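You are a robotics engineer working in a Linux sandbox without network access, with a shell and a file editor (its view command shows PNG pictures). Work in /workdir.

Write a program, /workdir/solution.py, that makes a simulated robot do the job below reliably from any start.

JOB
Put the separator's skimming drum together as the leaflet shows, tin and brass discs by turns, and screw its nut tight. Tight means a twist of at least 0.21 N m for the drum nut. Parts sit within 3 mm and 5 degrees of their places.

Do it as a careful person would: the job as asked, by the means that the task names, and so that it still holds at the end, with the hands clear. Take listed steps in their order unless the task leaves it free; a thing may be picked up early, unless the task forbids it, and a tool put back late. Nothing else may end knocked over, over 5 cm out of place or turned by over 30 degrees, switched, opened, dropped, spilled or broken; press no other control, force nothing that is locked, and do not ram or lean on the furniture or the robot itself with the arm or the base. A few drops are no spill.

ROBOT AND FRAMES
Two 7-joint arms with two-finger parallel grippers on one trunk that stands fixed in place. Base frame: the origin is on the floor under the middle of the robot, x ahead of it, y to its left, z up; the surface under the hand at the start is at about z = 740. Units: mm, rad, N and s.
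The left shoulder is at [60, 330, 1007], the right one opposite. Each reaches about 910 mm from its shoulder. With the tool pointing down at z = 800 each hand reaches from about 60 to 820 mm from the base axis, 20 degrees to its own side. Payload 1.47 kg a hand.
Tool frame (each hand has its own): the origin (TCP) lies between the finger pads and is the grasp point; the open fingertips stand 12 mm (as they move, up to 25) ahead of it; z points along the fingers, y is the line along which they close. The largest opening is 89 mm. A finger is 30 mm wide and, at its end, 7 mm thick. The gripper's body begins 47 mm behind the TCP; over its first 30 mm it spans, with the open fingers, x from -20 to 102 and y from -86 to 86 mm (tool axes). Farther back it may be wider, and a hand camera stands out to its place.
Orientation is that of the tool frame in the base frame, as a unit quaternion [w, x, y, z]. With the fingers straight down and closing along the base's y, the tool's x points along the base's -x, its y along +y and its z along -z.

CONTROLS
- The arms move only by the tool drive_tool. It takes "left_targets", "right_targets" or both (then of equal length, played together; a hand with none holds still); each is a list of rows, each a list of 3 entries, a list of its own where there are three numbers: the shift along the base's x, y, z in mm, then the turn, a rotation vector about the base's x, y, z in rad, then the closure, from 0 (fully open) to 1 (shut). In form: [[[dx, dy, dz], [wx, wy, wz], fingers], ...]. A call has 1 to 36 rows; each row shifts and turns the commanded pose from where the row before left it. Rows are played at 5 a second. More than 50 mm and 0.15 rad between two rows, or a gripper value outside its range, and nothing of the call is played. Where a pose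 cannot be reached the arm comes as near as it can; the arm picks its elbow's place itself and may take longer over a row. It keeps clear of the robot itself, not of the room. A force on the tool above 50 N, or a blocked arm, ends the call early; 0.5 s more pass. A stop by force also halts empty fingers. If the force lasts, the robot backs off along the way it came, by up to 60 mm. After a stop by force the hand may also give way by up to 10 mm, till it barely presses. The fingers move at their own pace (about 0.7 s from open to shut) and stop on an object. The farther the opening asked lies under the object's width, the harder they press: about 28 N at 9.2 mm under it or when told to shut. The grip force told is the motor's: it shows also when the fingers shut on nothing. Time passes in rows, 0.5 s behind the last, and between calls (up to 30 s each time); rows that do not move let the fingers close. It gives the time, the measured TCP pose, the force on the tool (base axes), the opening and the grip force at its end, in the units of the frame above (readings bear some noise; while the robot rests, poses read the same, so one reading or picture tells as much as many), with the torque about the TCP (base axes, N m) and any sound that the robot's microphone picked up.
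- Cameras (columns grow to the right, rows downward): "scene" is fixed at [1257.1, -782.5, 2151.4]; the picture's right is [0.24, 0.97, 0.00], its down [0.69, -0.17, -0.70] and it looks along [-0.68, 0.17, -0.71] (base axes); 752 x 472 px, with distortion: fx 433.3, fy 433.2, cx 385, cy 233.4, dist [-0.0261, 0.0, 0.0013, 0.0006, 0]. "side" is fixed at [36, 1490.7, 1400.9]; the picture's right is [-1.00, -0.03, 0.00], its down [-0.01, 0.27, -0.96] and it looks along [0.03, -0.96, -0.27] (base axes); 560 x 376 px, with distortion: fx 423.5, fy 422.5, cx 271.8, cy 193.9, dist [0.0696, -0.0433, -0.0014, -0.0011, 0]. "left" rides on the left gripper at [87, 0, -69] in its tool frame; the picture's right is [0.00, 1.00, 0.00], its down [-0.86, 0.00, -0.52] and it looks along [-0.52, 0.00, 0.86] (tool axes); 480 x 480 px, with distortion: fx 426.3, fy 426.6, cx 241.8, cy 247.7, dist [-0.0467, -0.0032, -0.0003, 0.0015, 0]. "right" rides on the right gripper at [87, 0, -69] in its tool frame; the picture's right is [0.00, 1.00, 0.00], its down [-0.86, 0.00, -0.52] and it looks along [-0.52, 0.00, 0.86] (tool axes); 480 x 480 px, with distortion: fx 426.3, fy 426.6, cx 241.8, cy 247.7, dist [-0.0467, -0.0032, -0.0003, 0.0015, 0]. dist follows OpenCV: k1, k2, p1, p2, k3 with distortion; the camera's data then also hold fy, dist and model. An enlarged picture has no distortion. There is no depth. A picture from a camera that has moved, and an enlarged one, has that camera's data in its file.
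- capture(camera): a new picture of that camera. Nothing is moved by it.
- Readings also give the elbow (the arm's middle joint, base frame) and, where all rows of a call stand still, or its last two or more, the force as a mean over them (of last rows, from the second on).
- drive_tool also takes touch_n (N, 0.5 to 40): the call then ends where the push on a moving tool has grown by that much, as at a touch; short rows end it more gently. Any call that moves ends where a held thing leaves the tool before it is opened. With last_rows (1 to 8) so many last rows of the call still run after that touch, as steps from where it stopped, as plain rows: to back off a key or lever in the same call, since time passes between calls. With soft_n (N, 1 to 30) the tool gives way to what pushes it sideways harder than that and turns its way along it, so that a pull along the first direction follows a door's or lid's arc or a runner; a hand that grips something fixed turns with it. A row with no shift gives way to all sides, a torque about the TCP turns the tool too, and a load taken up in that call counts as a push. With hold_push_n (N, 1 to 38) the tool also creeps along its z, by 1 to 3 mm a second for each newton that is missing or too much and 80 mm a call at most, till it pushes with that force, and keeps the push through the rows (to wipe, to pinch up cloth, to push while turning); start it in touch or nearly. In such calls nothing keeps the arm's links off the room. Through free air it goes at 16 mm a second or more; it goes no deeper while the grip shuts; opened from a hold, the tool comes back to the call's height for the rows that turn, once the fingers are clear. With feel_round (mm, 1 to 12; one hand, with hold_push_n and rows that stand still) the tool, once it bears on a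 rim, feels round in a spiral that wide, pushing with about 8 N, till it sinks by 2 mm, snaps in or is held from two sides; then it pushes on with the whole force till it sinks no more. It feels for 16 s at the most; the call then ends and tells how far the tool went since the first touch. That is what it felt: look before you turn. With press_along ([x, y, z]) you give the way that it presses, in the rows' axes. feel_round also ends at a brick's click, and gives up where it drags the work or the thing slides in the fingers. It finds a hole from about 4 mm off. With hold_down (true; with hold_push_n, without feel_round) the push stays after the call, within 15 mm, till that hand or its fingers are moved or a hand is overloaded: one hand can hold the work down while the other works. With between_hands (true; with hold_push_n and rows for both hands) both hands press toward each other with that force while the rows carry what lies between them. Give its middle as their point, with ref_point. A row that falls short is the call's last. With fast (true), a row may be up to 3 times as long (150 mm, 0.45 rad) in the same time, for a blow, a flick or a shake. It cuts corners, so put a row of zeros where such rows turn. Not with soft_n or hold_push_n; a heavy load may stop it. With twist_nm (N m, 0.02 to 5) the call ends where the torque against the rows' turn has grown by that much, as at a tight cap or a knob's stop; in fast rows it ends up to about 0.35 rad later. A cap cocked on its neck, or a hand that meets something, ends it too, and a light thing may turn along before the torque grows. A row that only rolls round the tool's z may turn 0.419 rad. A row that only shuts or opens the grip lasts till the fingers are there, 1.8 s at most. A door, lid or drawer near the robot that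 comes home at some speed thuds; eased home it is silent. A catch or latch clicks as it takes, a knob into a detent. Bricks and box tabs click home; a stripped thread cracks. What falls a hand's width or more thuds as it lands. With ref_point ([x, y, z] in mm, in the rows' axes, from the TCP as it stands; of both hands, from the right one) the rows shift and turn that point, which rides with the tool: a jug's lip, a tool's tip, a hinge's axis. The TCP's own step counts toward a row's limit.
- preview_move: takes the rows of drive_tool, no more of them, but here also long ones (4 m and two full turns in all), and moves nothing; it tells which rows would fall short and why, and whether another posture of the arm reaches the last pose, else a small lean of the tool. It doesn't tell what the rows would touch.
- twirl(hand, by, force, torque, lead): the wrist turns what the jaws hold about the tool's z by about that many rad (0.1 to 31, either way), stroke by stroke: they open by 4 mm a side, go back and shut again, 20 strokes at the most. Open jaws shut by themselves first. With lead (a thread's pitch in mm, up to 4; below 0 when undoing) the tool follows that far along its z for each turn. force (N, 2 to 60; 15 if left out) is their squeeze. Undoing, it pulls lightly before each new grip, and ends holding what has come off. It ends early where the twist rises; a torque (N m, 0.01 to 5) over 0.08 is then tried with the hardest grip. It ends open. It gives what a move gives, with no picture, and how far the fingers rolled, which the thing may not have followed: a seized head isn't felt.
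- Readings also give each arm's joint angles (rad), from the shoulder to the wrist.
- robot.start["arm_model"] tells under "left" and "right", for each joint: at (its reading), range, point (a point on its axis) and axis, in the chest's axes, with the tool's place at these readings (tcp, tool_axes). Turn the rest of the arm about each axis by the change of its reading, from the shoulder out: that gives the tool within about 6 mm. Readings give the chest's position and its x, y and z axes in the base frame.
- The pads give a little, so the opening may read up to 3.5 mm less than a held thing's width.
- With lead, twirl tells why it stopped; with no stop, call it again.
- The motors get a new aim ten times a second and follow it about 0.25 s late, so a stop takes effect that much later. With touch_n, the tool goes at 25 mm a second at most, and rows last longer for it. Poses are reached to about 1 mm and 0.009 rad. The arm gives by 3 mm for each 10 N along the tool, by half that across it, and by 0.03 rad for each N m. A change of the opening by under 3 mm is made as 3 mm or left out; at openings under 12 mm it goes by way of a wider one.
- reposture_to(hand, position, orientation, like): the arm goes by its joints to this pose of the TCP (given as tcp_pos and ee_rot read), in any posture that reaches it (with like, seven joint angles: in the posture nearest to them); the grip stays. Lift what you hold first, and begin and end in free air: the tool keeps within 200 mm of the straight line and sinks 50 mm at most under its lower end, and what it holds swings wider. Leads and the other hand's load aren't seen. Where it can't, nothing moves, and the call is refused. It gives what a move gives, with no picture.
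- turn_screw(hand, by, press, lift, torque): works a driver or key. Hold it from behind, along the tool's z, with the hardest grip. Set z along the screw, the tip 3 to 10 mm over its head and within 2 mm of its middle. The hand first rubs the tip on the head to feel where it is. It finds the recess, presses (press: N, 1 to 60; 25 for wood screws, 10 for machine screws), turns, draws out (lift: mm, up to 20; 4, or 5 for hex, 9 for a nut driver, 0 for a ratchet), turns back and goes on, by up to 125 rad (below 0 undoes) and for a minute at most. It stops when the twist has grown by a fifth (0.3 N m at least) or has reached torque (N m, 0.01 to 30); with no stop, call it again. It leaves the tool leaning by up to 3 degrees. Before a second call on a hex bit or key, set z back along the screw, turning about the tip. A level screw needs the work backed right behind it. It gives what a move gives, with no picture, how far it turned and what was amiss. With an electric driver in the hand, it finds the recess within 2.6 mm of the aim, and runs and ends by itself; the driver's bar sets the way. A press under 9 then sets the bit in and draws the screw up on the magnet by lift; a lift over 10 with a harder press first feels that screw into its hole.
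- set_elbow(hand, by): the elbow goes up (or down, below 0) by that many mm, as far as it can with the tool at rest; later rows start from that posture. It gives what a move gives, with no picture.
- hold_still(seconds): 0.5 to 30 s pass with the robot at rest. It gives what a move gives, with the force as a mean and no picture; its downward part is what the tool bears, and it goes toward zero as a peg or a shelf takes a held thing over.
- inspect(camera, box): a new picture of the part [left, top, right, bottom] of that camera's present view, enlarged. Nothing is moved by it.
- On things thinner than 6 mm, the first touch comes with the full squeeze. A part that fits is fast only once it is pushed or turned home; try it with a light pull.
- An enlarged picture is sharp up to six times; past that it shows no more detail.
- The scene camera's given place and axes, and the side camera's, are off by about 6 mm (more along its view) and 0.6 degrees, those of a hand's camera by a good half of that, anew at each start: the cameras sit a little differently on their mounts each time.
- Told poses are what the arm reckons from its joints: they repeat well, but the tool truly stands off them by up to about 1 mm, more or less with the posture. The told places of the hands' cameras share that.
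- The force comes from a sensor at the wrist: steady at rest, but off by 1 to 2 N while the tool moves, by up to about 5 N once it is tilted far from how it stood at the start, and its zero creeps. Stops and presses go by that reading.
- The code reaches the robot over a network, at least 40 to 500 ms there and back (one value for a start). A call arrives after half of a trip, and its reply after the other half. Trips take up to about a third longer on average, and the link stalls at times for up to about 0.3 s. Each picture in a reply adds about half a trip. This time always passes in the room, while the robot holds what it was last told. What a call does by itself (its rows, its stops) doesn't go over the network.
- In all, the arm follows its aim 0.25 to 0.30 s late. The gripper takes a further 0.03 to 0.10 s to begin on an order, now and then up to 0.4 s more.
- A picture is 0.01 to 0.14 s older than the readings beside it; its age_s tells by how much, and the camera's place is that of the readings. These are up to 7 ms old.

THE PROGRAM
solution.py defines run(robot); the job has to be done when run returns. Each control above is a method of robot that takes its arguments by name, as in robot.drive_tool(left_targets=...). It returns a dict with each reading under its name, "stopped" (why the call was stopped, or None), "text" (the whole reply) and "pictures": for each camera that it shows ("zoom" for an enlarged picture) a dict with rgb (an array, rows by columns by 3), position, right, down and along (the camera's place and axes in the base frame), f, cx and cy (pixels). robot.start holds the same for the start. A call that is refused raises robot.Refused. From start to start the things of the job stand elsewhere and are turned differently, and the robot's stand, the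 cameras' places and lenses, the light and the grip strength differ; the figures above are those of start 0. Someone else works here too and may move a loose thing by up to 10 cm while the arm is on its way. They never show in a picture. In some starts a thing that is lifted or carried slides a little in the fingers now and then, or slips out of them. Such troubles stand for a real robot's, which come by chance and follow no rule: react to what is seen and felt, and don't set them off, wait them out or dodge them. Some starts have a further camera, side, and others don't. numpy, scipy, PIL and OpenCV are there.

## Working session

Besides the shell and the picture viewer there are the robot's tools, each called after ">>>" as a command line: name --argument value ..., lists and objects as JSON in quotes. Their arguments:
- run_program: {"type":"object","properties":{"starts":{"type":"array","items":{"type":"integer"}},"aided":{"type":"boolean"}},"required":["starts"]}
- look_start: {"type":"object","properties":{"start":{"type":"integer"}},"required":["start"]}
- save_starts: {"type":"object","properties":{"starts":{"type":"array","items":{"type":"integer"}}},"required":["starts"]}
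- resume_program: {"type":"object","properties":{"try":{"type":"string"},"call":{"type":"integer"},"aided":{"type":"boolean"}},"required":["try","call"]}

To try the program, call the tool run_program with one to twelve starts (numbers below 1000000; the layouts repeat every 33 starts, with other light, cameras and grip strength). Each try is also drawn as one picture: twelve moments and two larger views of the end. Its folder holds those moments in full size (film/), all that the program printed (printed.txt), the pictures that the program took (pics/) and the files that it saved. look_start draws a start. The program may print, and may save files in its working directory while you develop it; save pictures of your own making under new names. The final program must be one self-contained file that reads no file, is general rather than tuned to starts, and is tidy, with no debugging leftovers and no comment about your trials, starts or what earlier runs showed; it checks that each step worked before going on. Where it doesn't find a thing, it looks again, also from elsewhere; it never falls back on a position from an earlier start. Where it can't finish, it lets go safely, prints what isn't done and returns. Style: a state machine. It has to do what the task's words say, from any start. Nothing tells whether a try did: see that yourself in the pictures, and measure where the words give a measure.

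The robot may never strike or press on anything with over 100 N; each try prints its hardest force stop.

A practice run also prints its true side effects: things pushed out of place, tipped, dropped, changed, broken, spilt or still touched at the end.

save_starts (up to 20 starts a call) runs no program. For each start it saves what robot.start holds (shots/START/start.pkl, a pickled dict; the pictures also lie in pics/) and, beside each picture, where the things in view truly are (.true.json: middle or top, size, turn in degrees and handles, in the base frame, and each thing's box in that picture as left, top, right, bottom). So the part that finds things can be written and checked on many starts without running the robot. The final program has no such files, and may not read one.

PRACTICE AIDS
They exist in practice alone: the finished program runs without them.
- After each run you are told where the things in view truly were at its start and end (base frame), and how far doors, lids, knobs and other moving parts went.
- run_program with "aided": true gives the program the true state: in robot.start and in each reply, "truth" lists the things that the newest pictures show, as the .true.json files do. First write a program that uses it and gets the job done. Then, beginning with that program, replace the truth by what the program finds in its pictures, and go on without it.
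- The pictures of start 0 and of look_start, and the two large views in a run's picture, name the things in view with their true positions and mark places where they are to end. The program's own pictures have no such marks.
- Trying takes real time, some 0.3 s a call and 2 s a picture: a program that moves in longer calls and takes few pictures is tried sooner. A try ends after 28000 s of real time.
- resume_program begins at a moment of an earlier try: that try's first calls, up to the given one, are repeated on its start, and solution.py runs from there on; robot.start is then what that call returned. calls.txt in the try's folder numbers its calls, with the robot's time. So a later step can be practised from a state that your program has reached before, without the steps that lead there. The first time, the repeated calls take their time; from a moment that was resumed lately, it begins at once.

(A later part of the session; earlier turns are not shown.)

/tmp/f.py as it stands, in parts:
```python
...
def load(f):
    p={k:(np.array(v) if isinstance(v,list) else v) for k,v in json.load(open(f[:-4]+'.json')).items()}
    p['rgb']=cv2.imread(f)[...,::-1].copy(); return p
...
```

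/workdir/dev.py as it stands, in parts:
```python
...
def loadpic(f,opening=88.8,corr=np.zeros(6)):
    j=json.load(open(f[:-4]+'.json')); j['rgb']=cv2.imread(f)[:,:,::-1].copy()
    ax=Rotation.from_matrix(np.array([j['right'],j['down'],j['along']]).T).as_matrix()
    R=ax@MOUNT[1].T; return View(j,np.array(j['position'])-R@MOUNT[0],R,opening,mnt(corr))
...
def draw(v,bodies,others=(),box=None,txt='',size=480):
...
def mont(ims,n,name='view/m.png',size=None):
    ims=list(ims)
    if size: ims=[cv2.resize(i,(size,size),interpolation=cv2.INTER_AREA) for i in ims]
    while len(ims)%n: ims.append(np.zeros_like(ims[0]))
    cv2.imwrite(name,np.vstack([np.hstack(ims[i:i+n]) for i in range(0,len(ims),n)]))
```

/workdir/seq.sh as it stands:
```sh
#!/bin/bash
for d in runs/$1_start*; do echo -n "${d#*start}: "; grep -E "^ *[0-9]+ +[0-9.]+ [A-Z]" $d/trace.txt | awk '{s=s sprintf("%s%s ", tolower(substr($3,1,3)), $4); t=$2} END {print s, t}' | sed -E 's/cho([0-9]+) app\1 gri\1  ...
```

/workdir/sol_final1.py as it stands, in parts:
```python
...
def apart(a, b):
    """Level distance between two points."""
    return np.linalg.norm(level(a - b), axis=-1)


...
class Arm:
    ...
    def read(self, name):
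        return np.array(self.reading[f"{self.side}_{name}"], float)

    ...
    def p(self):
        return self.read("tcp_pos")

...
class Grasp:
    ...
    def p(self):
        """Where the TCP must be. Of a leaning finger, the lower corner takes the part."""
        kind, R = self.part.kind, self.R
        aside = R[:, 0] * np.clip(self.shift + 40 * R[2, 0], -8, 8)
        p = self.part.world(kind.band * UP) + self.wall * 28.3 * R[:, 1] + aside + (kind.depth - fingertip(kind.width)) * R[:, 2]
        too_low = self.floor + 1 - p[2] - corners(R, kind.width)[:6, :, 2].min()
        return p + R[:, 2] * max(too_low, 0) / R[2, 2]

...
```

>>> run_program --starts '[101,106]' --aided true

```text
start 101: the program ran to its end; ended at 593 s after 295 calls; force stops 0; side effects: none; picture: runs/037_start101/film.png
truly, at the start (base frame, mm): sealing ring middle [730.0, 130.0, 762.0], turned -90.0 degrees; tin disc middle [555.0, 125.0, 775.0], turned -90.0 degrees; brass disc middle [555.0, -105.0, 775.0], turned -90.0 degrees; tin disc middle [555.0, 215.0, 775.0], turned -90.0 degrees; brass disc middle [555.0, -195.0, 775.0], turned -90.0 degrees; tin disc middle [640.0, 125.0, 775.0], turned -90.0 degrees; brass disc middle [640.0, -105.0, 775.0], turned -90.0 degrees; tin disc middle [640.0, 215.0, 775.0], turned -90.0 degrees; dividing disc middle [640.0, -195.0, 779.0], turned -90.0 degrees; drum hood middle [730.0, -84.0, 781.0], turned -56.0 degrees; drum nut middle [772.0, 40.0, 758.0], turned 51.0 degrees; drum foot middle [600.0, 10.0, 800.0], turned -90.0 degrees; drying board middle [640.0, 10.0, 763.0], turned -90.0 degrees
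truly, at the end (base frame, mm): sealing ring middle [600.0, 9.0, 774.0], turned -90.0 degrees; tin disc middle [600.0, 9.0, 794.0], turned -89.0 degrees; brass disc middle [600.0, 9.0, 798.0], turned -89.0 degrees; tin disc middle [600.0, 9.0, 810.0], turned -89.0 degrees; brass disc middle [600.0, 9.0, 806.0], turned -89.0 degrees; tin disc middle [599.0, 9.0, 786.0], turned -89.0 degrees; brass disc middle [600.0, 9.0, 790.0], turned -92.0 degrees; tin disc middle [600.0, 9.0, 802.0], turned -89.0 degrees; dividing disc middle [600.0, 9.0, 818.0], turned -89.0 degrees; drum hood middle [600.0, 9.0, 805.0], turned -56.0 degrees; drum nut middle [600.0, 10.0, 841.0], turned 13.0 degrees; work kitchen light switch middle [901.0, 510.0, 1100.0], turned to 14.0 degrees (shut 0.0, open 14.0); hall light switch middle [901.0, 605.0, 1100.0], turned to 14.0 degrees (shut 0.0, open 14.0); key dish middle [765.0, 740.0, 856.0], turned -77.0 degrees
truly, parts that move: brown mailer back wall turns from 90 (shut) to 0 (open) degrees: 0 at the start, 0 to 0 on the way, 0 at the end; brown mailer front wall turns from 90 (shut) to 0 (open) degrees: 0 at the start, 0 to 0 on the way, 0 at the end; brown mailer lid turns from 90 (shut) to 0 (open) degrees: 0 at the start, 0 to 0 on the way, 0 at the end; work kitchen light switch turns from 0 (shut) to 14 (open) degrees: 14 at the start, 14 to 14 on the way, 14 at the end; hall light switch turns from 0 (shut) to 14 (open) degrees: 14 at the start, 14 to 14 on the way, 14 at the end
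step 11

start 106: the program ran to its end; ended at 581 s after 273 calls; force stops 0; side effects: none; picture: runs/037_start106/film.png
truly, at the start (base frame, mm): sealing ring middle [730.0, 130.0, 762.0], turned -90.0 degrees; tin disc middle [555.0, 125.0, 775.0], turned -90.0 degrees; brass disc middle [555.0, -105.0, 775.0], turned -90.0 degrees; tin disc middle [555.0, 215.0, 775.0], turned -90.0 degrees; brass disc middle [555.0, -195.0, 775.0], turned -90.0 degrees; tin disc middle [640.0, 125.0, 775.0], turned -90.0 degrees; brass disc middle [640.0, -105.0, 775.0], turned -90.0 degrees; tin disc middle [640.0, 215.0, 775.0], turned -90.0 degrees; dividing disc middle [640.0, -195.0, 779.0], turned -90.0 degrees; drum hood middle [757.0, -160.0, 781.0], turned -55.0 degrees; drum nut middle [772.0, -29.0, 758.0], turned -86.0 degrees; key dish middle [765.0, 740.0, 856.0], turned -77.0 degrees; shoe brush middle [712.0, 758.0, 752.0], turned -90.0 degrees; shoe brush drawer middle [709.0, 755.0, 739.0], slid to 0.0 (shut 0.0, open 192.0)
truly, at the end (base frame, mm): sealing ring middle [601.0, 10.0, 774.0], turned -98.0 degrees; tin disc middle [601.0, 9.0, 794.0], turned -89.0 degrees; brass disc middle [601.0, 9.0, 798.0], turned -89.0 degrees; tin disc middle [601.0, 10.0, 810.0], turned -86.0 degrees; brass disc middle [601.0, 10.0, 806.0], turned -89.0 degrees; tin disc middle [600.0, 10.0, 786.0], turned -88.0 degrees; brass disc middle [601.0, 9.0, 790.0], turned -88.0 degrees; tin disc middle [601.0, 9.0, 802.0], turned -87.0 degrees; dividing disc middle [601.0, 10.0, 818.0], turned -89.0 degrees; drum hood middle [600.0, 10.0, 805.0], turned -54.0 degrees; drum nut middle [600.0, 10.0, 841.0], turned -107.0 degrees; work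 kitchen light switch middle [901.0, 510.0, 1100.0], turned to 14.0 degrees (shut 0.0, open 14.0); drum foot middle [600.0, 10.0, 800.0], turned -89.0 degrees
truly, parts that move: shoe brush drawer slides from 0 (shut) to 192 (open) mm: 0 at the start, 0 to 0 on the way, 0 at the end; work kitchen light switch turns from 0 (shut) to 14 (open) degrees: 14 at the start, 14 to 14 on the way, 14 at the end
step 11
```

```bash
cd /workdir && ./seq.sh 037 && grep -E "yaws|RELEASE|INSERT|CHECK|dots" runs/037_start106/trace.txt | cut -c1-150 | tail -48; grep -A8 "INSERT [78]" runs/037_start106/trace.txt | grep drive_tool | cut -c1-160
```

```text
101: 0+ 1+ 2+ 3+ 4+ 5+ 6+ 7+ 8+ 9+ cho app gri lif car los cho sea 10+ scr che scr che scr che scr fin  590.1
106: 0+ 1+ 2+ 3+ 4+ 5+ 6+ 7+ 8+ 9+ 10+ scr che scr che scr che scr fin  577.8
 168  276.1    yaws [(786, -89), (790, -89), (794, -90), (798, -90), (802, -87), (810, -90)]
 168  276.1 RELEASE 6 try 1
 169  277.6    yaws [(786, -89), (790, -89), (794, -90), (798, -90), (801, -87), (805, -90)]
 170  279.0 CHECK 6 try 1
 172  280.3   dots 45 -90.5
 172  280.3   dots 45 -90.5
 175  286.0   dots 46 -90.4
 177  287.9   dots 47 -90.4
 180  293.6    yaws [(786, -89), (789, -89), (793, -90), (797, -90), (801, -87), (805, -90)]
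 184  298.8   dots 48 -90.6
 185  300.9    yaws [(786, -89), (789, -89), (793, -90), (797, -90), (801, -87), (805, -90), (863, -89)]
 186  300.9   dots 49 -89.7
 186  300.9 INSERT 7 try 1
 187  303.8    yaws [(786, -89), (790, -89), (794, -90), (798, -90), (802, -87), (806, -90), (835, -89)]
 188  304.9    yaws [(786, -89), (789, -89), (793, -90), (797, -90), (801, -87), (805, -90), (835, -90)]
 189  307.3    yaws [(786, -89), (790, -89), (794, -90), (798, -90), (802, -87), (806, -90), (814, -89)]
 189  307.3 RELEASE 7 try 1
 190  308.8    yaws [(786, -89), (789, -89), (793, -90), (797, -90), (801, -87), (805, -90), (809, -87)]
 191  310.1 CHECK 7 try 1
 193  311.7   dots 50 -87.9
 193  311.7   dots 50 -87.8
 196  317.6   dots 51 -90.1
 198  319.5   dots 52 -90.1
 205  330.7   dots 53 -90.9
 206  332.9    yaws [(786, -89), (789, -89), (793, -90), (797, -90), (801, -87), (805, -90), (809, -87), (867, -89)]
 207  332.9   dots 54 -89.5
 207  332.9 INSERT 8 try 1
 208  335.9    yaws [(786, -89), (789, -89), (793, -90), (797, -90), (801, -87), (805, -90), (809, -87), (839, -90)]
 209  338.0    yaws [(786, -89), (789, -89), (793, -90), (797, -90), (801, -87), (805, -90), (810, -87), (822, -90)]
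 209  338.0 RELEASE 8 try 1
 210  339.6    yaws [(786, -89), (789, -89), (793, -90), (797, -90), (801, -87), (805, -90), (809, -87), (817, -89)]
 211  341.1 CHECK 8 try 1
 213  342.4   dots 55 -90.0
 213  342.4   dots 55 -90.0
 220  353.6    yaws [(786, -89), (789, -89), (793, -90), (797, -90), (801, -88), (805, -90), (809, -88), (817, -90)]
 226  361.3 INSERT 9 try 1
 228  367.8 RELEASE 9 try 1
 230  370.9 CHECK 9 try 1
 246  391.7 INSERT 10 try 1
 247  393.7    yaws [(786, -89), (789, -89), (793, -90), (797, -90), (801, -88), (805, -90), (809, -87), (817, -90)]
 247  393.7 RELEASE 10 try 1
 249  396.4 CHECK 10 try 1
 254  454.0    yaws [(786, -92), (789, -92), (793, -93), (797, -93), (801, -91), (805, -93), (809, -90), (817, -93)]
 256  456.2 CHECK 10 try 1
 261  514.3    yaws [(786, -92), (789, -92), (793, -93), (797, -93), (801, -90), (805, -93), (809, -90), (817, -93)]
 263  516.6 CHECK 10 try 1
 268  573.4    yaws [(786, -88), (790, -88), (794, -89), (798, -89), (802, -87), (806, -89), (810, -86), (818, -89)]
 270  575.6 CHECK 10 try 1
 187  303.8     drive_tool left [600.5, 9.3, 842.1] F [-1.0, 0.9, -0.9] w 53.2 gf 22.6   
 188  304.9     drive_tool left [600.0, 9.1, 842.2] F [-0.1, 0.4, -0.7] w 53.2 gf 22.9   
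 189  307.3     drive_tool left [600.3, 9.8, 821.4] F [0.2, 0.1, 0.4] w 53.2 gf 23.2   
 208  335.9     drive_tool right [600.0, 10.0, 842.1] F [0.1, 0.6, -0.2] w 53.9 gf 18.4   
 209  338.0     drive_tool right [600.2, 9.6, 825.5] F [0.1, 0.6, -0.2] w 53.9 gf 19.2   
```

```bash
cd /workdir && cat > yawpics.py <<'P'
from dev import *
ims=[]
for a in sys.argv[1:]:
    run,y0=a.split(':'); y0=float(y0)
    fs=sorted(glob.glob(f'runs/{run}/pics/*_left.png')+glob.glob(f'runs/{run}/pics/*_right.png'))
    vs=[(f,loadpic(f)) for f in fs[-28:]]
    near=[(f,v) for f,v in vs if apart(v.p,np.array([600,y0,0]))<8]
    print(run,[(os.path.basename(f)[:-4],v.p.round().tolist()[2]) for f,v in near])
    for f,v in near[:8]:
        ims.append(draw(v,[],box=(np.array([600,y0,835.]),48),txt=run[-3:]+' '+os.path.basename(f)[:-4],size=230))
mont(ims,8)
P
python3 yawpics.py 036_start101:10 036_start102:-40 036_start106:10
```

```text
036_start101 [('198_right', 871.0), ('205_right', 892.0), ('220_left', 871.0), ('227_left', 894.0), ('242_right', 869.0), ('250_right', 892.0), ('264_right', 888.0), ('270_right', 893.0), ('286_left', 883.0), ('293_left', 894.0), ('301_left', 893.0), ('309_left', 892.0), ('317_left', 893.0)]
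036_start102 [('198_right', 869.0), ('205_right', 892.0), ('220_left', 869.0), ('227_left', 892.0), ('242_right', 870.0), ('249_right', 892.0), ('263_right', 887.0), ('269_right', 892.0), ('284_right', 879.0), ('290_right', 892.0), ('299_right', 892.0), ('307_right', 893.0), ('315_right', 893.0)]
036_start106 [('201_right', 869.0), ('208_right', 893.0), ('223_left', 870.0), ('230_left', 891.0), ('245_right', 870.0), ('252_right', 892.0), ('266_right', 886.0), ('272_right', 893.0), ('287_right', 882.0), ('294_right', 892.0), ('302_right', 892.0), ('310_right', 891.0), ('318_right', 892.0)]
```

View /workdir/view/m.png

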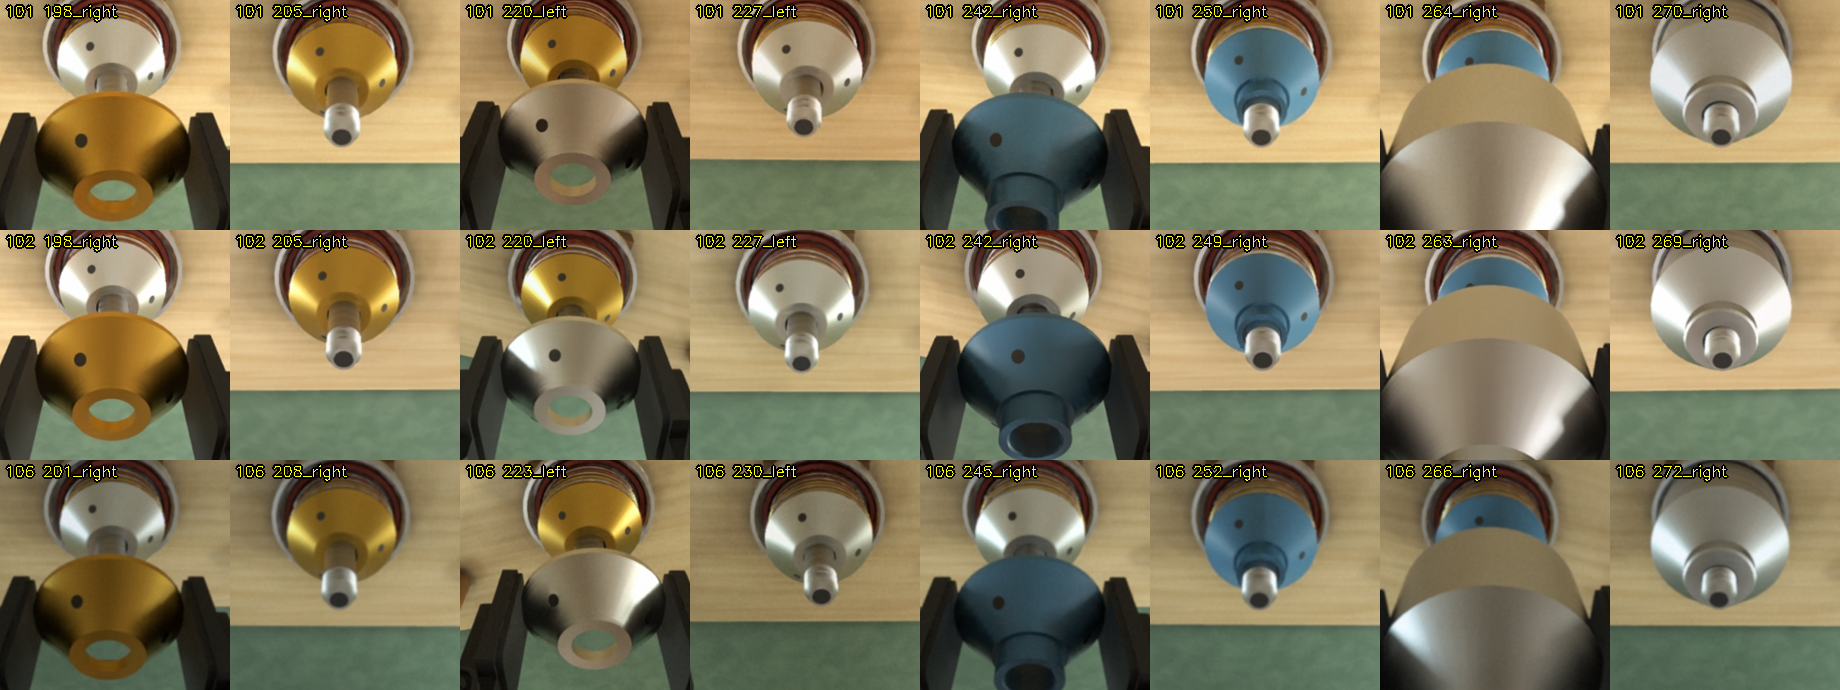

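```bash
cd /workdir && cat > yawhist.py <<'P'
import pickle,glob,sys,numpy as np
n=0; first=[]
for d in sorted(sum((glob.glob(f'runs/{r}_start*') for r in sys.argv[1:]),[])):
    try: log=pickle.load(open(d+'/log.pkl','rb'))
    except Exception: continue
    last={}; ev=[]; full=False
    for e in log:
        if not e.get('truth') or e.get('step') is None: continue
        foot=[t for t in e['truth'] if t['name']=='drum foot']
        for t in e['truth']:
            if 'disc' in t['name'] and abs(t['centre'][0]-600)<4 and t['centre'][2]<821 and t['centre'][2]>783 and (not foot or abs(t['centre'][1]-foot[0]['centre'][1])<4):
                k=int(round((t['centre'][2]-785.7)/3.95)); y=t['yaw']
                if k not in last:
                    err=(y+90+60)%120-60; first.append((k,err))
                    if abs(err)>4: ev.append(f'[d{k} placed {err:+.0f}]')
                elif abs((y-last[k]+180)%360-180)>4.5: ev.append(f"[d{k} {last[k]:.0f}->{y:.0f} @{e['tag']}{e['step']} t{e['t']:.0f}]")
                last[k]=y
    if 8 in last:
        n+=1
        if ev: print(d[5:],' '.join(ev))
print(n,'runs')
first=np.array(first)
for k in range(9):
    v=first[first[:,0]==k,1]
    if len(v): print(k,len(v),'mean %.1f sd %.1f max %.0f'%(v.mean(),v.std(),abs(v).max()),'n>4:',(abs(v)>4).sum())
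P
python3 yawhist.py 01[5-9] 02? 037
```

```text
027_start2 [d3 -90->-97 @carry5 t249] [d5 -92->-98 @carry7 t361]
027_start5 [d1 placed -7] [d4 -91->-96 @check6 t484] [d5 -91->-100 @carry7 t536] [d5 -102->-97 @screw10 t909] [d1 -102->-97 @screw10 t909]
028_start13 [d2 -89->-84 @screw10 t420] [d3 -89->-84 @screw10 t420] [d0 -90->-84 @screw10 t420] [d8 -89->-13 @screw10 t420] [d2 -84->-79 @screw10 t536] [d3 -84->-79 @screw10 t536] [d5 -89->-84 @screw10 t536] [d0 -84->-79 @screw10 t536] [d1 -84->-79 @screw10 t536] [d4 -86->-81 @screw10 t536]
028_start15 [d6 -93->-88 @screw10 t529] [d0 -93->-88 @screw10 t529] [d1 -93->-88 @screw10 t529] [d4 -92->-87 @screw10 t529] [d8 -93->-88 @screw10 t529]
028_start16 [d2 -93->-88 @screw10 t633] [d3 -92->-87 @screw10 t633] [d6 -93->-88 @screw10 t633] [d5 -92->-87 @screw10 t633] [d0 -93->-88 @screw10 t633] [d1 -93->-88 @screw10 t633] [d4 -93->-88 @screw10 t633] [d8 -93->-87 @screw10 t633]
028_start17 [d4 placed +6]
028_start21 [d4 -94->-89 @screw10 t594] [d8 -94->-89 @screw10 t594]
17 runs
0 20 mean -0.1 sd 0.7 max 2 n>4: 0
1 19 mean -0.6 sd 2.2 max 7 n>4: 1
2 18 mean -0.3 sd 1.1 max 3 n>4: 0
3 17 mean -0.1 sd 0.7 max 2 n>4: 0
4 17 mean 0.5 sd 1.7 max 6 n>4: 1
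5 17 mean 0.2 sd 0.7 max 2 n>4: 0
6 17 mean -0.1 sd 1.0 max 3 n>4: 0
8 17 mean 0.4 sd 0.8 max 1 n>4: 0
```

```bash
cd /workdir && sed -n 222,262p runs/036_start101/calls.txt | awk '{printf "%s:%s:%s ", $1,$2,substr($4,1,5)}'; echo; sed -n '/INSERT 9/,$p' runs/028_start13/trace.txt | grep -v "pic\|grasp" | cut -c1-140 | grep "INSERT\|RELEASE\|twirl\|SCREW\|drive" | head -30
cat > solution.py <<'P'
import numpy as np
def run(robot):
    def show(tag,o):
        t=robot.capture(camera='left')['truth']
        print(tag,o['time_s'],o['left_tcp_pos'],o['left_force'],[(x['name'][:4],x['centre'][2],x['yaw'],x['tilt']) for x in t if x['name'] in('dividing disc','drum hood','drum foot','drum nut') or x['name']=='tin disc' and x['centre'][2]>807])
    show('start',robot.start)
    for i in range(8):
        show('tw',robot.twirl(hand='left',by=3.5,force=15,torque=0.32,lead=1.5))
P
```

```text
222:340.0:drive 223:341.4:drive 224:343.9:drive 225:344.1:captu 226:346.0:drive 227:346.1:captu 228:350.7:drive 229:352.6:drive 230:354.1:drive 231:355.7:drive 232:356.9:drive 233:357.1:captu 234:360.3:drive 235:363.5:drive 236:363.7:captu 237:365.3:drive 238:365.4:captu 239:366.4:drive 240:367.9:drive 241:370.8:drive 242:372.7:drive 243:373.7:drive 244:375.2:drive 245:377.9:drive 246:378.0:captu 247:379.9:drive 248:380.0:captu 249:381.2:drive 250:382.9:drive 251:384.4:drive 252:385.4:drive 253:387.1:drive 254:387.2:captu 255:388.7:drive 256:390.3:drive 257:440.9:twirl 258:442.0:drive 259:443.0:drive 260:446.3:drive 261:446.4:captu 262:447.9:drive 
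 218  322.0 INSERT 9 try 1
 219  323.4     drive_tool right [603.8, 60.6, 887.7] F [-0.1, 0.0, -0.6] w 65.3 gf 20.1   
 220  327.6     drive_tool right [603.8, 60.3, 823.7] F [0.1, -0.1, -0.6] w 65.3 gf 20.1   
 221  329.3     drive_tool right [604.2, 60.4, 810.9] F [0.0, 0.4, 0.0] w 65.3 gf 20.4 row 6 (right hand): TOUCH  
 221  329.3 RELEASE 9 try 1
 234  344.8     drive_tool left [761.7, 59.8, 805.4] F [0.0, 0.5, -0.3] w 46.1 gf 0.1   
 235  346.8     drive_tool left [761.1, 59.5, 781.9] F [-0.1, 0.4, 0.0] w 46.1 gf 0.0   
 236  348.4     drive_tool left [761.1, 59.5, 781.7] F [-0.2, 0.6, -0.2] w 29.2 gf 20.6   
 237  349.5     drive_tool left [761.1, 60.4, 811.2] F [0.0, 0.5, -0.5] w 29.2 gf 20.6   
 238  351.0     drive_tool left [760.8, 59.4, 894.2] F [-0.2, 0.4, -0.5] w 29.2 gf 20.6   
 239  353.4     drive_tool left [561.0, 60.8, 894.7] F [0.0, 0.3, -0.5] w 29.2 gf 20.8   
 242  355.2 INSERT 10 try 2
 243  357.0     drive_tool left [599.5, 61.0, 874.7] F [-0.2, 0.5, -0.5] w 29.2 gf 20.6   
 243  357.0 RELEASE 10 try 2
 246  359.6 SCREW 10 try 2
 250  364.0     drive_tool left [600.4, 60.4, 870.1] F [-0.3, 0.0, 0.3] w 43.5 gf 0.0   
 251  414.5     twirl left [599.8, 61.1, 866.4] F [-0.3, -0.2, 0.0] w 44.4 gf 0.1   
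 257  422.6     drive_tool left [599.9, 61.2, 866.7] F [-0.2, -0.1, 0.1] w 44.4 gf 0.0   
 258  474.6     twirl left [600.3, 61.4, 863.8] F [0.1, 0.2, 0.5] w 45.2 gf 0.1   
 264  482.5     drive_tool left [600.3, 60.3, 862.1] F [0.2, 0.1, 0.3] w 45.2 gf 0.1   
 265  531.5     twirl left [600.1, 61.2, 859.9] F [-0.2, 0.1, 0.0] w 44.9 gf 0.1 the twist at the wrist rose to the torque asked for  
```

>>> resume_program --try "036_start101" --call 256 --aided true

```text
start 101: the program ran to its end; ended at 533 s after 17 calls; force stops 0; side effects: none; picture: runs/038_start101/film.png
truly, at the start (base frame, mm): sealing ring middle [730.0, 130.0, 762.0], turned -90.0 degrees; tin disc middle [555.0, 125.0, 775.0], turned -90.0 degrees; brass disc middle [555.0, -105.0, 775.0], turned -90.0 degrees; tin disc middle [555.0, 215.0, 775.0], turned -90.0 degrees; brass disc middle [555.0, -195.0, 775.0], turned -90.0 degrees; tin disc middle [640.0, 125.0, 775.0], turned -90.0 degrees; brass disc middle [640.0, -105.0, 775.0], turned -90.0 degrees; tin disc middle [640.0, 215.0, 775.0], turned -90.0 degrees; dividing disc middle [640.0, -195.0, 779.0], turned -90.0 degrees; drum hood middle [730.0, -84.0, 781.0], turned -56.0 degrees; drum nut middle [772.0, 40.0, 758.0], turned 51.0 degrees; drum foot middle [600.0, 10.0, 800.0], turned -90.0 degrees; drying board middle [640.0, 10.0, 763.0], turned -90.0 degrees
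truly, at the end (base frame, mm): sealing ring middle [599.0, 10.0, 774.0], turned -98.0 degrees; tin disc middle [600.0, 10.0, 793.0], turned -92.0 degrees; brass disc middle [600.0, 10.0, 797.0], turned -91.0 degrees; tin disc middle [600.0, 9.0, 809.0], turned -93.0 degrees; brass disc middle [600.0, 10.0, 805.0], turned -92.0 degrees; tin disc middle [600.0, 9.0, 786.0], turned -92.0 degrees; brass disc middle [600.0, 10.0, 789.0], turned -92.0 degrees; tin disc middle [600.0, 10.0, 801.0], turned -92.0 degrees; dividing disc middle [600.0, 10.0, 817.0], turned -91.0 degrees; drum hood middle [600.0, 10.0, 805.0], turned -58.0 degrees; drum nut middle [600.0, 10.0, 843.0], turned -117.0 degrees; drum foot middle [600.0, 10.0, 800.0], turned -92.0 degrees; drying board middle [640.0, 10.0, 763.0], turned -90.0 degrees; skimming drum leaflet middle [911.0, -66.0, 873.0], turned -91.0 degrees; brown mailer middle [585.0, -275.0, 541.0], turned -90.0 degrees; brown mailer back wall middle [678.0, -275.0, 541.0], turned to 0.0 degrees (shut 90.0, open 0.0)
truly, parts that move: brown mailer back wall turns from 90 (shut) to 0 (open) degrees: 0 at the start, 0 to 0 on the way, 0 at the end; brown mailer front wall turns from 90 (shut) to 0 (open) degrees: 0 at the start, 0 to 0 on the way, 0 at the end; brown mailer lid turns from 90 (shut) to 0 (open) degrees: 0 at the start, 0 to 0 on the way, 0 at the end
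start 390.3 [601.2, 9.4, 871.7] [-0.4, 0.1, 0.1] [('tin ', 809.0, -91.0, 0), ('divi', 817.0, -89.0, 0), ('drum', 805.0, -56.0, 0), ('drum', 850.0, 50.0, 0), ('drum', 800.0, -90.0, 0)]
tw 399.0 [600.6, 9.5, 871.3] [-0.1, 0.0, 0.1] [('tin ', 809.0, -92.0, 0), ('divi', 817.0, -90.0, 0), ('drum', 805.0, -57.0, 0), ('drum', 849.0, -151.0, 0), ('drum', 800.0, -91.0, 0)]
tw 425.7 [601.5, 9.0, 870.7] [0.0, 0.1, -0.1] [('tin ', 809.0, -93.0, 0), ('divi', 817.0, -91.0, 0), ('drum', 805.0, -58.0, 0), ('drum', 848.0, 8.0, 0), ('drum', 800.0, -93.0, 0)]
tw 444.0 [600.6, 9.3, 869.8] [-0.1, -0.1, -0.2] [('tin ', 809.0, -93.0, 0), ('divi', 817.0, -91.0, 0), ('drum', 805.0, -58.0, 0), ('drum', 847.0, 167.0, 0), ('drum', 800.0, -92.0, 0)]
tw 461.9 [601.1, 9.6, 869.3] [0.0, 0.1, -0.2] [('tin ', 809.0, -93.0, 0), ('divi', 817.0, -91.0, 0), ('drum', 805.0, -58.0, 0), ('drum', 846.0, -35.0, 0), ('drum', 800.0, -92.0, 0)]
tw 479.6 [601.4, 10.0, 868.7] [0.0, 0.2, -0.2] [('tin ', 809.0, -93.0, 0), ('divi', 817.0, -91.0, 0), ('drum', 805.0, -58.0, 0), ('drum', 845.0, 125.0, 0), ('drum', 800.0, -92.0, 0)]
tw 497.3 [600.7, 9.3, 868.6] [0.0, -0.1, 0.0] [('tin ', 809.0, -93.0, 0), ('divi', 817.0, -91.0, 0), ('drum', 805.0, -57.0, 0), ('drum', 845.0, -76.0, 0), ('drum', 800.0, -92.0, 0)]
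tw 515.5 [601.1, 9.7, 868.5] [0.1, -0.2, -0.2] [('tin ', 809.0, -93.0, 0), ('divi', 817.0, -91.0, 0), ('drum', 805.0, -58.0, 0), ('drum', 844.0, 84.0, 0), ('drum', 800.0, -92.0, 0)]
tw 533.0 [600.5, 9.7, 868.4] [0.1, -0.2, 0.0] [('tin ', 809.0, -93.0, 0), ('divi', 817.0, -91.0, 0), ('drum', 805.0, -58.0, 0), ('drum', 843.0, -117.0, 0), ('drum', 800.0, -92.0, 0)]
```

```bash
cd /workdir && cat > solution.py <<'P'
import numpy as np
def run(robot):
    def state():
        t=robot.capture(camera='left')['truth']
        g={x['name']:x for x in t}
        d=sorted((x for x in t if 'disc' in x['name']),key=lambda x:x['centre'][2])
        return np.array([x['yaw']-g['drum foot']['yaw'] for x in d+[g['drum hood']]]),g['drum nut']['centre'][2]
    y,z=state(); o=robot.start; out=[]
    def go(p,c):
        nonlocal o
        d=np.array(p)-o['left_tcp_pos']
        o=robot.drive_tool(left_targets=[[d.tolist(),[0,0,0],c]]+[[[0,0,0],[0,0,0],c]]*3)
    for rep in range(4):
        for force,off in ((15,0),(15,1.5),(6,0),(6,1.5)):
            s=''
            for way in (1,1,-1,-1):
                go([600.2+off*np.cos(rep*1.6),10+off*np.sin(rep*1.6),z+21],0.5)
                if way<0 and z>846.6: continue
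                o=robot.twirl(hand='left',by=11*way,force=force,torque=0.32,lead=1.5*way)
                go(o['left_tcp_pos'],0.5)
                y2,z=state()
                if len(y2)==len(y):
                    d=(y2-y+180)%360-180; k=np.abs(d).argmax(); s+=f' {way:+d}:z{z:.0f} d{k}{d[k]:+.0f}'+('!' if o['stopped'] else '')
                y=y2
            print(force,off,s)
P
```

```text
(no output)
```

>>> resume_program --try "036_start101" --call 256 --aided true

```text
start 101: the program ran to its end; ended at 3717 s after 254 calls; force stops 0; side effects: none; picture: runs/039_start101/film.png
truly, at the start (base frame, mm): sealing ring middle [730.0, 130.0, 762.0], turned -90.0 degrees; tin disc middle [555.0, 125.0, 775.0], turned -90.0 degrees; brass disc middle [555.0, -105.0, 775.0], turned -90.0 degrees; tin disc middle [555.0, 215.0, 775.0], turned -90.0 degrees; brass disc middle [555.0, -195.0, 775.0], turned -90.0 degrees; tin disc middle [640.0, 125.0, 775.0], turned -90.0 degrees; brass disc middle [640.0, -105.0, 775.0], turned -90.0 degrees; tin disc middle [640.0, 215.0, 775.0], turned -90.0 degrees; dividing disc middle [640.0, -195.0, 779.0], turned -90.0 degrees; drum hood middle [730.0, -84.0, 781.0], turned -56.0 degrees; drum nut middle [772.0, 40.0, 758.0], turned 51.0 degrees; drum foot middle [600.0, 10.0, 800.0], turned -90.0 degrees; drying board middle [640.0, 10.0, 763.0], turned -90.0 degrees
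truly, at the end (base frame, mm): sealing ring middle [600.0, 10.0, 774.0], turned -99.0 degrees; drum hood middle [601.0, 10.0, 805.0], turned -57.0 degrees; drum nut middle [601.0, 10.0, 847.0], turned 165.0 degrees; drum foot middle [601.0, 10.0, 800.0], turned -90.0 degrees; drying board middle [641.0, 10.0, 763.0], turned -90.0 degrees; skimming drum leaflet middle [911.0, -66.0, 873.0], turned -91.0 degrees; brown mailer middle [585.0, -275.0, 541.0], turned -90.0 degrees; brown mailer back wall middle [678.0, -275.0, 541.0], turned to 0.0 degrees (shut 90.0, open 0.0)
truly, parts that move: brown mailer back wall turns from 90 (shut) to 0 (open) degrees: 0 at the start, 0 to 0 on the way, 0 at the end; brown mailer front wall turns from 90 (shut) to 0 (open) degrees: 0 at the start, 0 to 0 on the way, 0 at the end
15 0  +1:z847 d0+1 +1:z844 d0+0 -1:z847 d0+0
15 1.5  +1:z844 d0-1 +1:z842 d0+0 -1:z844 d0+0 -1:z847 d0+0
6 0  +1:z844 d0+0 +1:z842 d0+0 -1:z844 d0+1 -1:z847 d0-1
6 1.5  +1:z844 d0+1 +1:z842 d0+1 -1:z844 d0-1 -1:z847 d0+0
15 0  +1:z844 d0+0 +1:z842 d0+0 -1:z844 d0-1 -1:z847 d0+0
15 1.5  +1:z844 d0+0 +1:z842 d0+0 -1:z844 d0+0 -1:z847 d0+0
6 0  +1:z844 d0+0 +1:z842 d0+0 -1:z845 d0+0 -1:z847 d0+0
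6 1.5  +1:z845 d0+0 +1:z842 d0+0 -1:z845 d0+0 -1:z847 d0+0
15 0  +1:z845 d0-1 +1:z842 d0+1 -1:z845 d0+0 -1:z847 d0+0
15 1.5  +1:z845 d0-1 +1:z842 d0+0 -1:z845 d0+0 -1:z847 d0+0
6 0  +1:z845 d0+0 +1:z842 d0-1 -1:z845 d0+1 -1:z848 d0+0
6 1.5  +1:z845 d0-2 +1:z843 d0-1 -1:z846 d0+0 -1:z848 d0+0
15 0  +1:z846 d0+0 +1:z843 d0+1 -1:z846 d0+0 -1:z848 d0+0
15 1.5  +1:z846 d0+0 +1:z843 d0+1 -1:z846 d0+0 -1:z848 d0+0
6 0  +1:z846 d0+1 +1:z843 d0+0 -1:z845 d0+0 -1:z848 d0+1
6 1.5  +1:z845 d0-1 +1:z842 d0+0 -1:z845 d0+0 -1:z847 d0+0
```

```bash
cd /workdir && cat > solution.py <<'P'
import numpy as np
def run(robot):
    def state():
        t=robot.capture(camera='left')['truth']
        g={x['name']:x for x in t}
        d=sorted((x for x in t if 'disc' in x['name']),key=lambda x:x['centre'][2])
        return np.array([x['yaw']-g['drum foot']['yaw'] for x in d]),g['drum nut']['centre'][2]
    y,z=state(); o=robot.start
    print('discs listed',len(y))
    if len(y)<2: return
    def go(p,c):
        nonlocal o
        d=np.array(p)-o['left_tcp_pos']
        o=robot.drive_tool(left_targets=[[d.tolist(),[0,0,0],c]]+[[[0,0,0],[0,0,0],c]]*3)
    for rep in range(3):
        for force,off in ((15,0),(15,1.5),(6,0),(6,1.5)):
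            s=''
            for way in (1,1,1,-1,-1):
                go([600.2+off*np.cos(rep*2.1),10+off*np.sin(rep*2.1),z+21],0.5)
                if way<0 and z>846.6: continue
                o=robot.twirl(hand='left',by=11*way,force=force,torque=0.32 if way>0 else 0.6,lead=1.5*way)
                st=o['stopped']
                go(o['left_tcp_pos'],0.5)
                y2,z=state()
                d=(y2-y+180)%360-180; k=np.abs(d).argmax(); s+=f' {way:+d}:z{z:.0f} '+(f'd{k}{d[k]:+.0f}' if abs(d[k])>1 else '.')+('!' if st else '')
                y=y2
            print(force,off,s)
P
```

```text
(no output)
```

>>> resume_program --try "036_start101" --call 255 --aided true

```text
start 101: the program ran to its end; ended at 3022 s after 241 calls; force stops 0; side effects: none; picture: runs/040_start101/film.png
truly, at the start (base frame, mm): sealing ring middle [730.0, 130.0, 762.0], turned -90.0 degrees; tin disc middle [555.0, 125.0, 775.0], turned -90.0 degrees; brass disc middle [555.0, -105.0, 775.0], turned -90.0 degrees; tin disc middle [555.0, 215.0, 775.0], turned -90.0 degrees; brass disc middle [555.0, -195.0, 775.0], turned -90.0 degrees; tin disc middle [640.0, 125.0, 775.0], turned -90.0 degrees; brass disc middle [640.0, -105.0, 775.0], turned -90.0 degrees; tin disc middle [640.0, 215.0, 775.0], turned -90.0 degrees; dividing disc middle [640.0, -195.0, 779.0], turned -90.0 degrees; drum hood middle [730.0, -84.0, 781.0], turned -56.0 degrees; drum nut middle [772.0, 40.0, 758.0], turned 51.0 degrees; drum foot middle [600.0, 10.0, 800.0], turned -90.0 degrees; drying board middle [640.0, 10.0, 763.0], turned -90.0 degrees
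truly, at the end (base frame, mm): sealing ring middle [600.0, 11.0, 774.0], turned -93.0 degrees; tin disc middle [600.0, 12.0, 793.0], turned -85.0 degrees; brass disc middle [600.0, 12.0, 797.0], turned -85.0 degrees; tin disc middle [600.0, 11.0, 809.0], turned -86.0 degrees; brass disc middle [600.0, 11.0, 805.0], turned -86.0 degrees; tin disc middle [600.0, 11.0, 786.0], turned -85.0 degrees; brass disc middle [600.0, 12.0, 789.0], turned -85.0 degrees; tin disc middle [600.0, 11.0, 801.0], turned -85.0 degrees; dividing disc middle [600.0, 11.0, 817.0], turned -84.0 degrees; drum hood middle [601.0, 11.0, 805.0], turned -51.0 degrees; drum nut middle [600.0, 11.0, 846.0], turned -168.0 degrees; drum foot middle [600.0, 11.0, 800.0], turned -88.0 degrees; drying board middle [640.0, 11.0, 763.0], turned -90.0 degrees; skimming drum leaflet middle [911.0, -66.0, 873.0], turned -91.0 degrees; brown mailer middle [585.0, -275.0, 541.0], turned -90.0 degrees; brown mailer back wall middle [678.0, -275.0, 541.0], turned to 0.0 degrees (shut 90.0, open 0.0)
truly, parts that move: brown mailer back wall turns from 90 (shut) to 0 (open) degrees: 0 at the start, 0 to 0 on the way, 0 at the end; brown mailer front wall turns from 90 (shut) to 0 (open) degrees: 0 at the start, 0 to 0 on the way, 0 at the end; brown mailer lid turns from 90 (shut) to 0 (open) degrees: 0 at the start, 0 to 0 on the way, 0 at the end
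discs listed 8
15 0  +1:z847 . +1:z844 . +1:z842 . -1:z844 . -1:z847 .
15 1.5  +1:z844 . +1:z842 . +1:z841 .! -1:z843 . -1:z846 .
6 0  +1:z843 . +1:z841 .! +1:z841 .! -1:z843 . -1:z846 .
6 1.5  +1:z843 . +1:z841 .! +1:z841 .! -1:z843 . -1:z846 .
15 0  +1:z843 . +1:z841 .! +1:z841 .! -1:z843 . -1:z846 .
15 1.5  +1:z843 d0-2 +1:z841 d0+2! +1:z841 .! -1:z843 . -1:z846 .
6 0  +1:z843 . +1:z841 .! +1:z841 .! -1:z843 . -1:z846 .
6 1.5  +1:z843 . +1:z841 .! +1:z841 d5+2! -1:z843 . -1:z846 .
15 0  +1:z843 . +1:z841 .! +1:z841 .! -1:z843 . -1:z846 d4-2
15 1.5  +1:z843 . +1:z841 .! +1:z841 .! -1:z843 . -1:z846 .
6 0  +1:z843 . +1:z841 .! +1:z841 .! -1:z843 . -1:z846 .
6 1.5  +1:z843 . +1:z841 .! +1:z841 .! -1:z843 . -1:z846 .
```

```bash
cd /workdir && cp sol_final1.py solution.py && cat > relstat.py <<'P'
import pickle,glob,sys,re,numpy as np
rows=[]
for d in sorted(sum((glob.glob(f'runs/{r}_start*') for r in sys.argv[1:]),[])):
    try: log=pickle.load(open(d+'/log.pkl','rb')); tr=open(d+'/trace.txt').read().split('\n')
    except Exception: continue
    for i,e in enumerate(log[1:],1):
        a=log[i-1]
        if e['tag']=='check' and a['tag']=='align' and 1<=e['step']<=8 and e.get('truth'):
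            pick=lambda E:max((t for t in E['truth'] if 'disc' in t['name'] and abs(t['centre'][0]-600)<6 and abs(t['centre'][1]-E['p'][1])<12),key=lambda t:t['centre'][2],default=None)
            t0,t1=pick(a),pick(e)
            if not t0 or not t1: continue
            L=[l for l in tr if 'drive_tool' in l and l.split()[0].isdigit() and a['call']<int(l.split()[0])<e['call'] and ' gf ' in l and float(l.split(' gf ')[1].split()[0])>5]
            if not L: continue
            P,F=[np.array(eval(x)) for x in re.findall(r'\[[^\]]*\]',L[-1])[:2]]
            rows.append(((t1['yaw']-t0['yaw']+60)%120-60,d[5:],e['step'],len(L),F,P[:2]-t1['centre'][:2],P[2]-t1['centre'][2],t0['tilt'],'TOUCH' in L[-1]))
print(len(rows),np.unique([abs(r[0]) for r in rows],return_counts=True))
for r in sorted(rows,key=lambda r:-abs(r[0]))[:12]: print(r[0],*r[1:4],r[4],r[5].round(1),round(r[6],1),*r[7:])
F=np.array([np.hypot(*r[4][:2]) for r in rows]); y=np.array([abs(r[0]) for r in rows])
for lo,hi in ((0,.5),(.5,1),(1,2),(2,9)): m=(F>=lo)&(F<hi); print(lo,hi,m.sum(),y[m].mean().round(2) if m.any() else '')
P
python3 relstat.py 027 028 029 037
```

```text
141 (array([0., 1., 2., 3., 4., 6., 7.]), array([74, 48, 13,  2,  2,  1,  1]))
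-7.0 027_start5 2 2 [-0.1  0.1  0.3] [-2.   0.2] 11.7 0 False
6.0 028_start17 5 2 [0.2 0.2 0.4] [-1.2  0.5] 11.8 0 False
-4.0 028_start19 2 2 [ 0.   0.1 -0.2] [ 0.4 -2.1] 12.4 1 False
-4.0 029_start23 3 2 [-2.1 -0.9  0.9] [0.1 0.3] 11.7 1 False
-3.0 029_start25 2 3 [-0.1 -0.1 -0.5] [ 0.4 -1. ] 15.2 0 False
-3.0 037_start101 2 2 [-0.1 -0.1 -0.1] [-1.   0.3] 14.5 0 False
2.0 027_start2 1 1 [ 0.1 -0.1  0.5] [ 0.9 -1.9] 17.7 0 False
2.0 028_start14 2 2 [ 0.2 -0.1  0.1] [-2.1  0.3] 12.5 0 False
-2.0 028_start15 3 2 [0.6 0.1 0. ] [-0.2 -0.5] 12.5 1 False
2.0 028_start17 2 2 [ 0.  -0.1  0.2] [-1.1 -0.1] 13.9 0 False
-2.0 028_start20 4 2 [-0.2 -0.1  0.4] [-0.8 -0.3] 11.7 1 False
-2.0 028_start21 2 2 [ 0.5 -0.2 -0.3] [ 0.4 -0.1] 15.0 0 False
0 0.5 106 0.75
0.5 1 29 0.55
1 2 5 0.4
2 9 1 4.0
```

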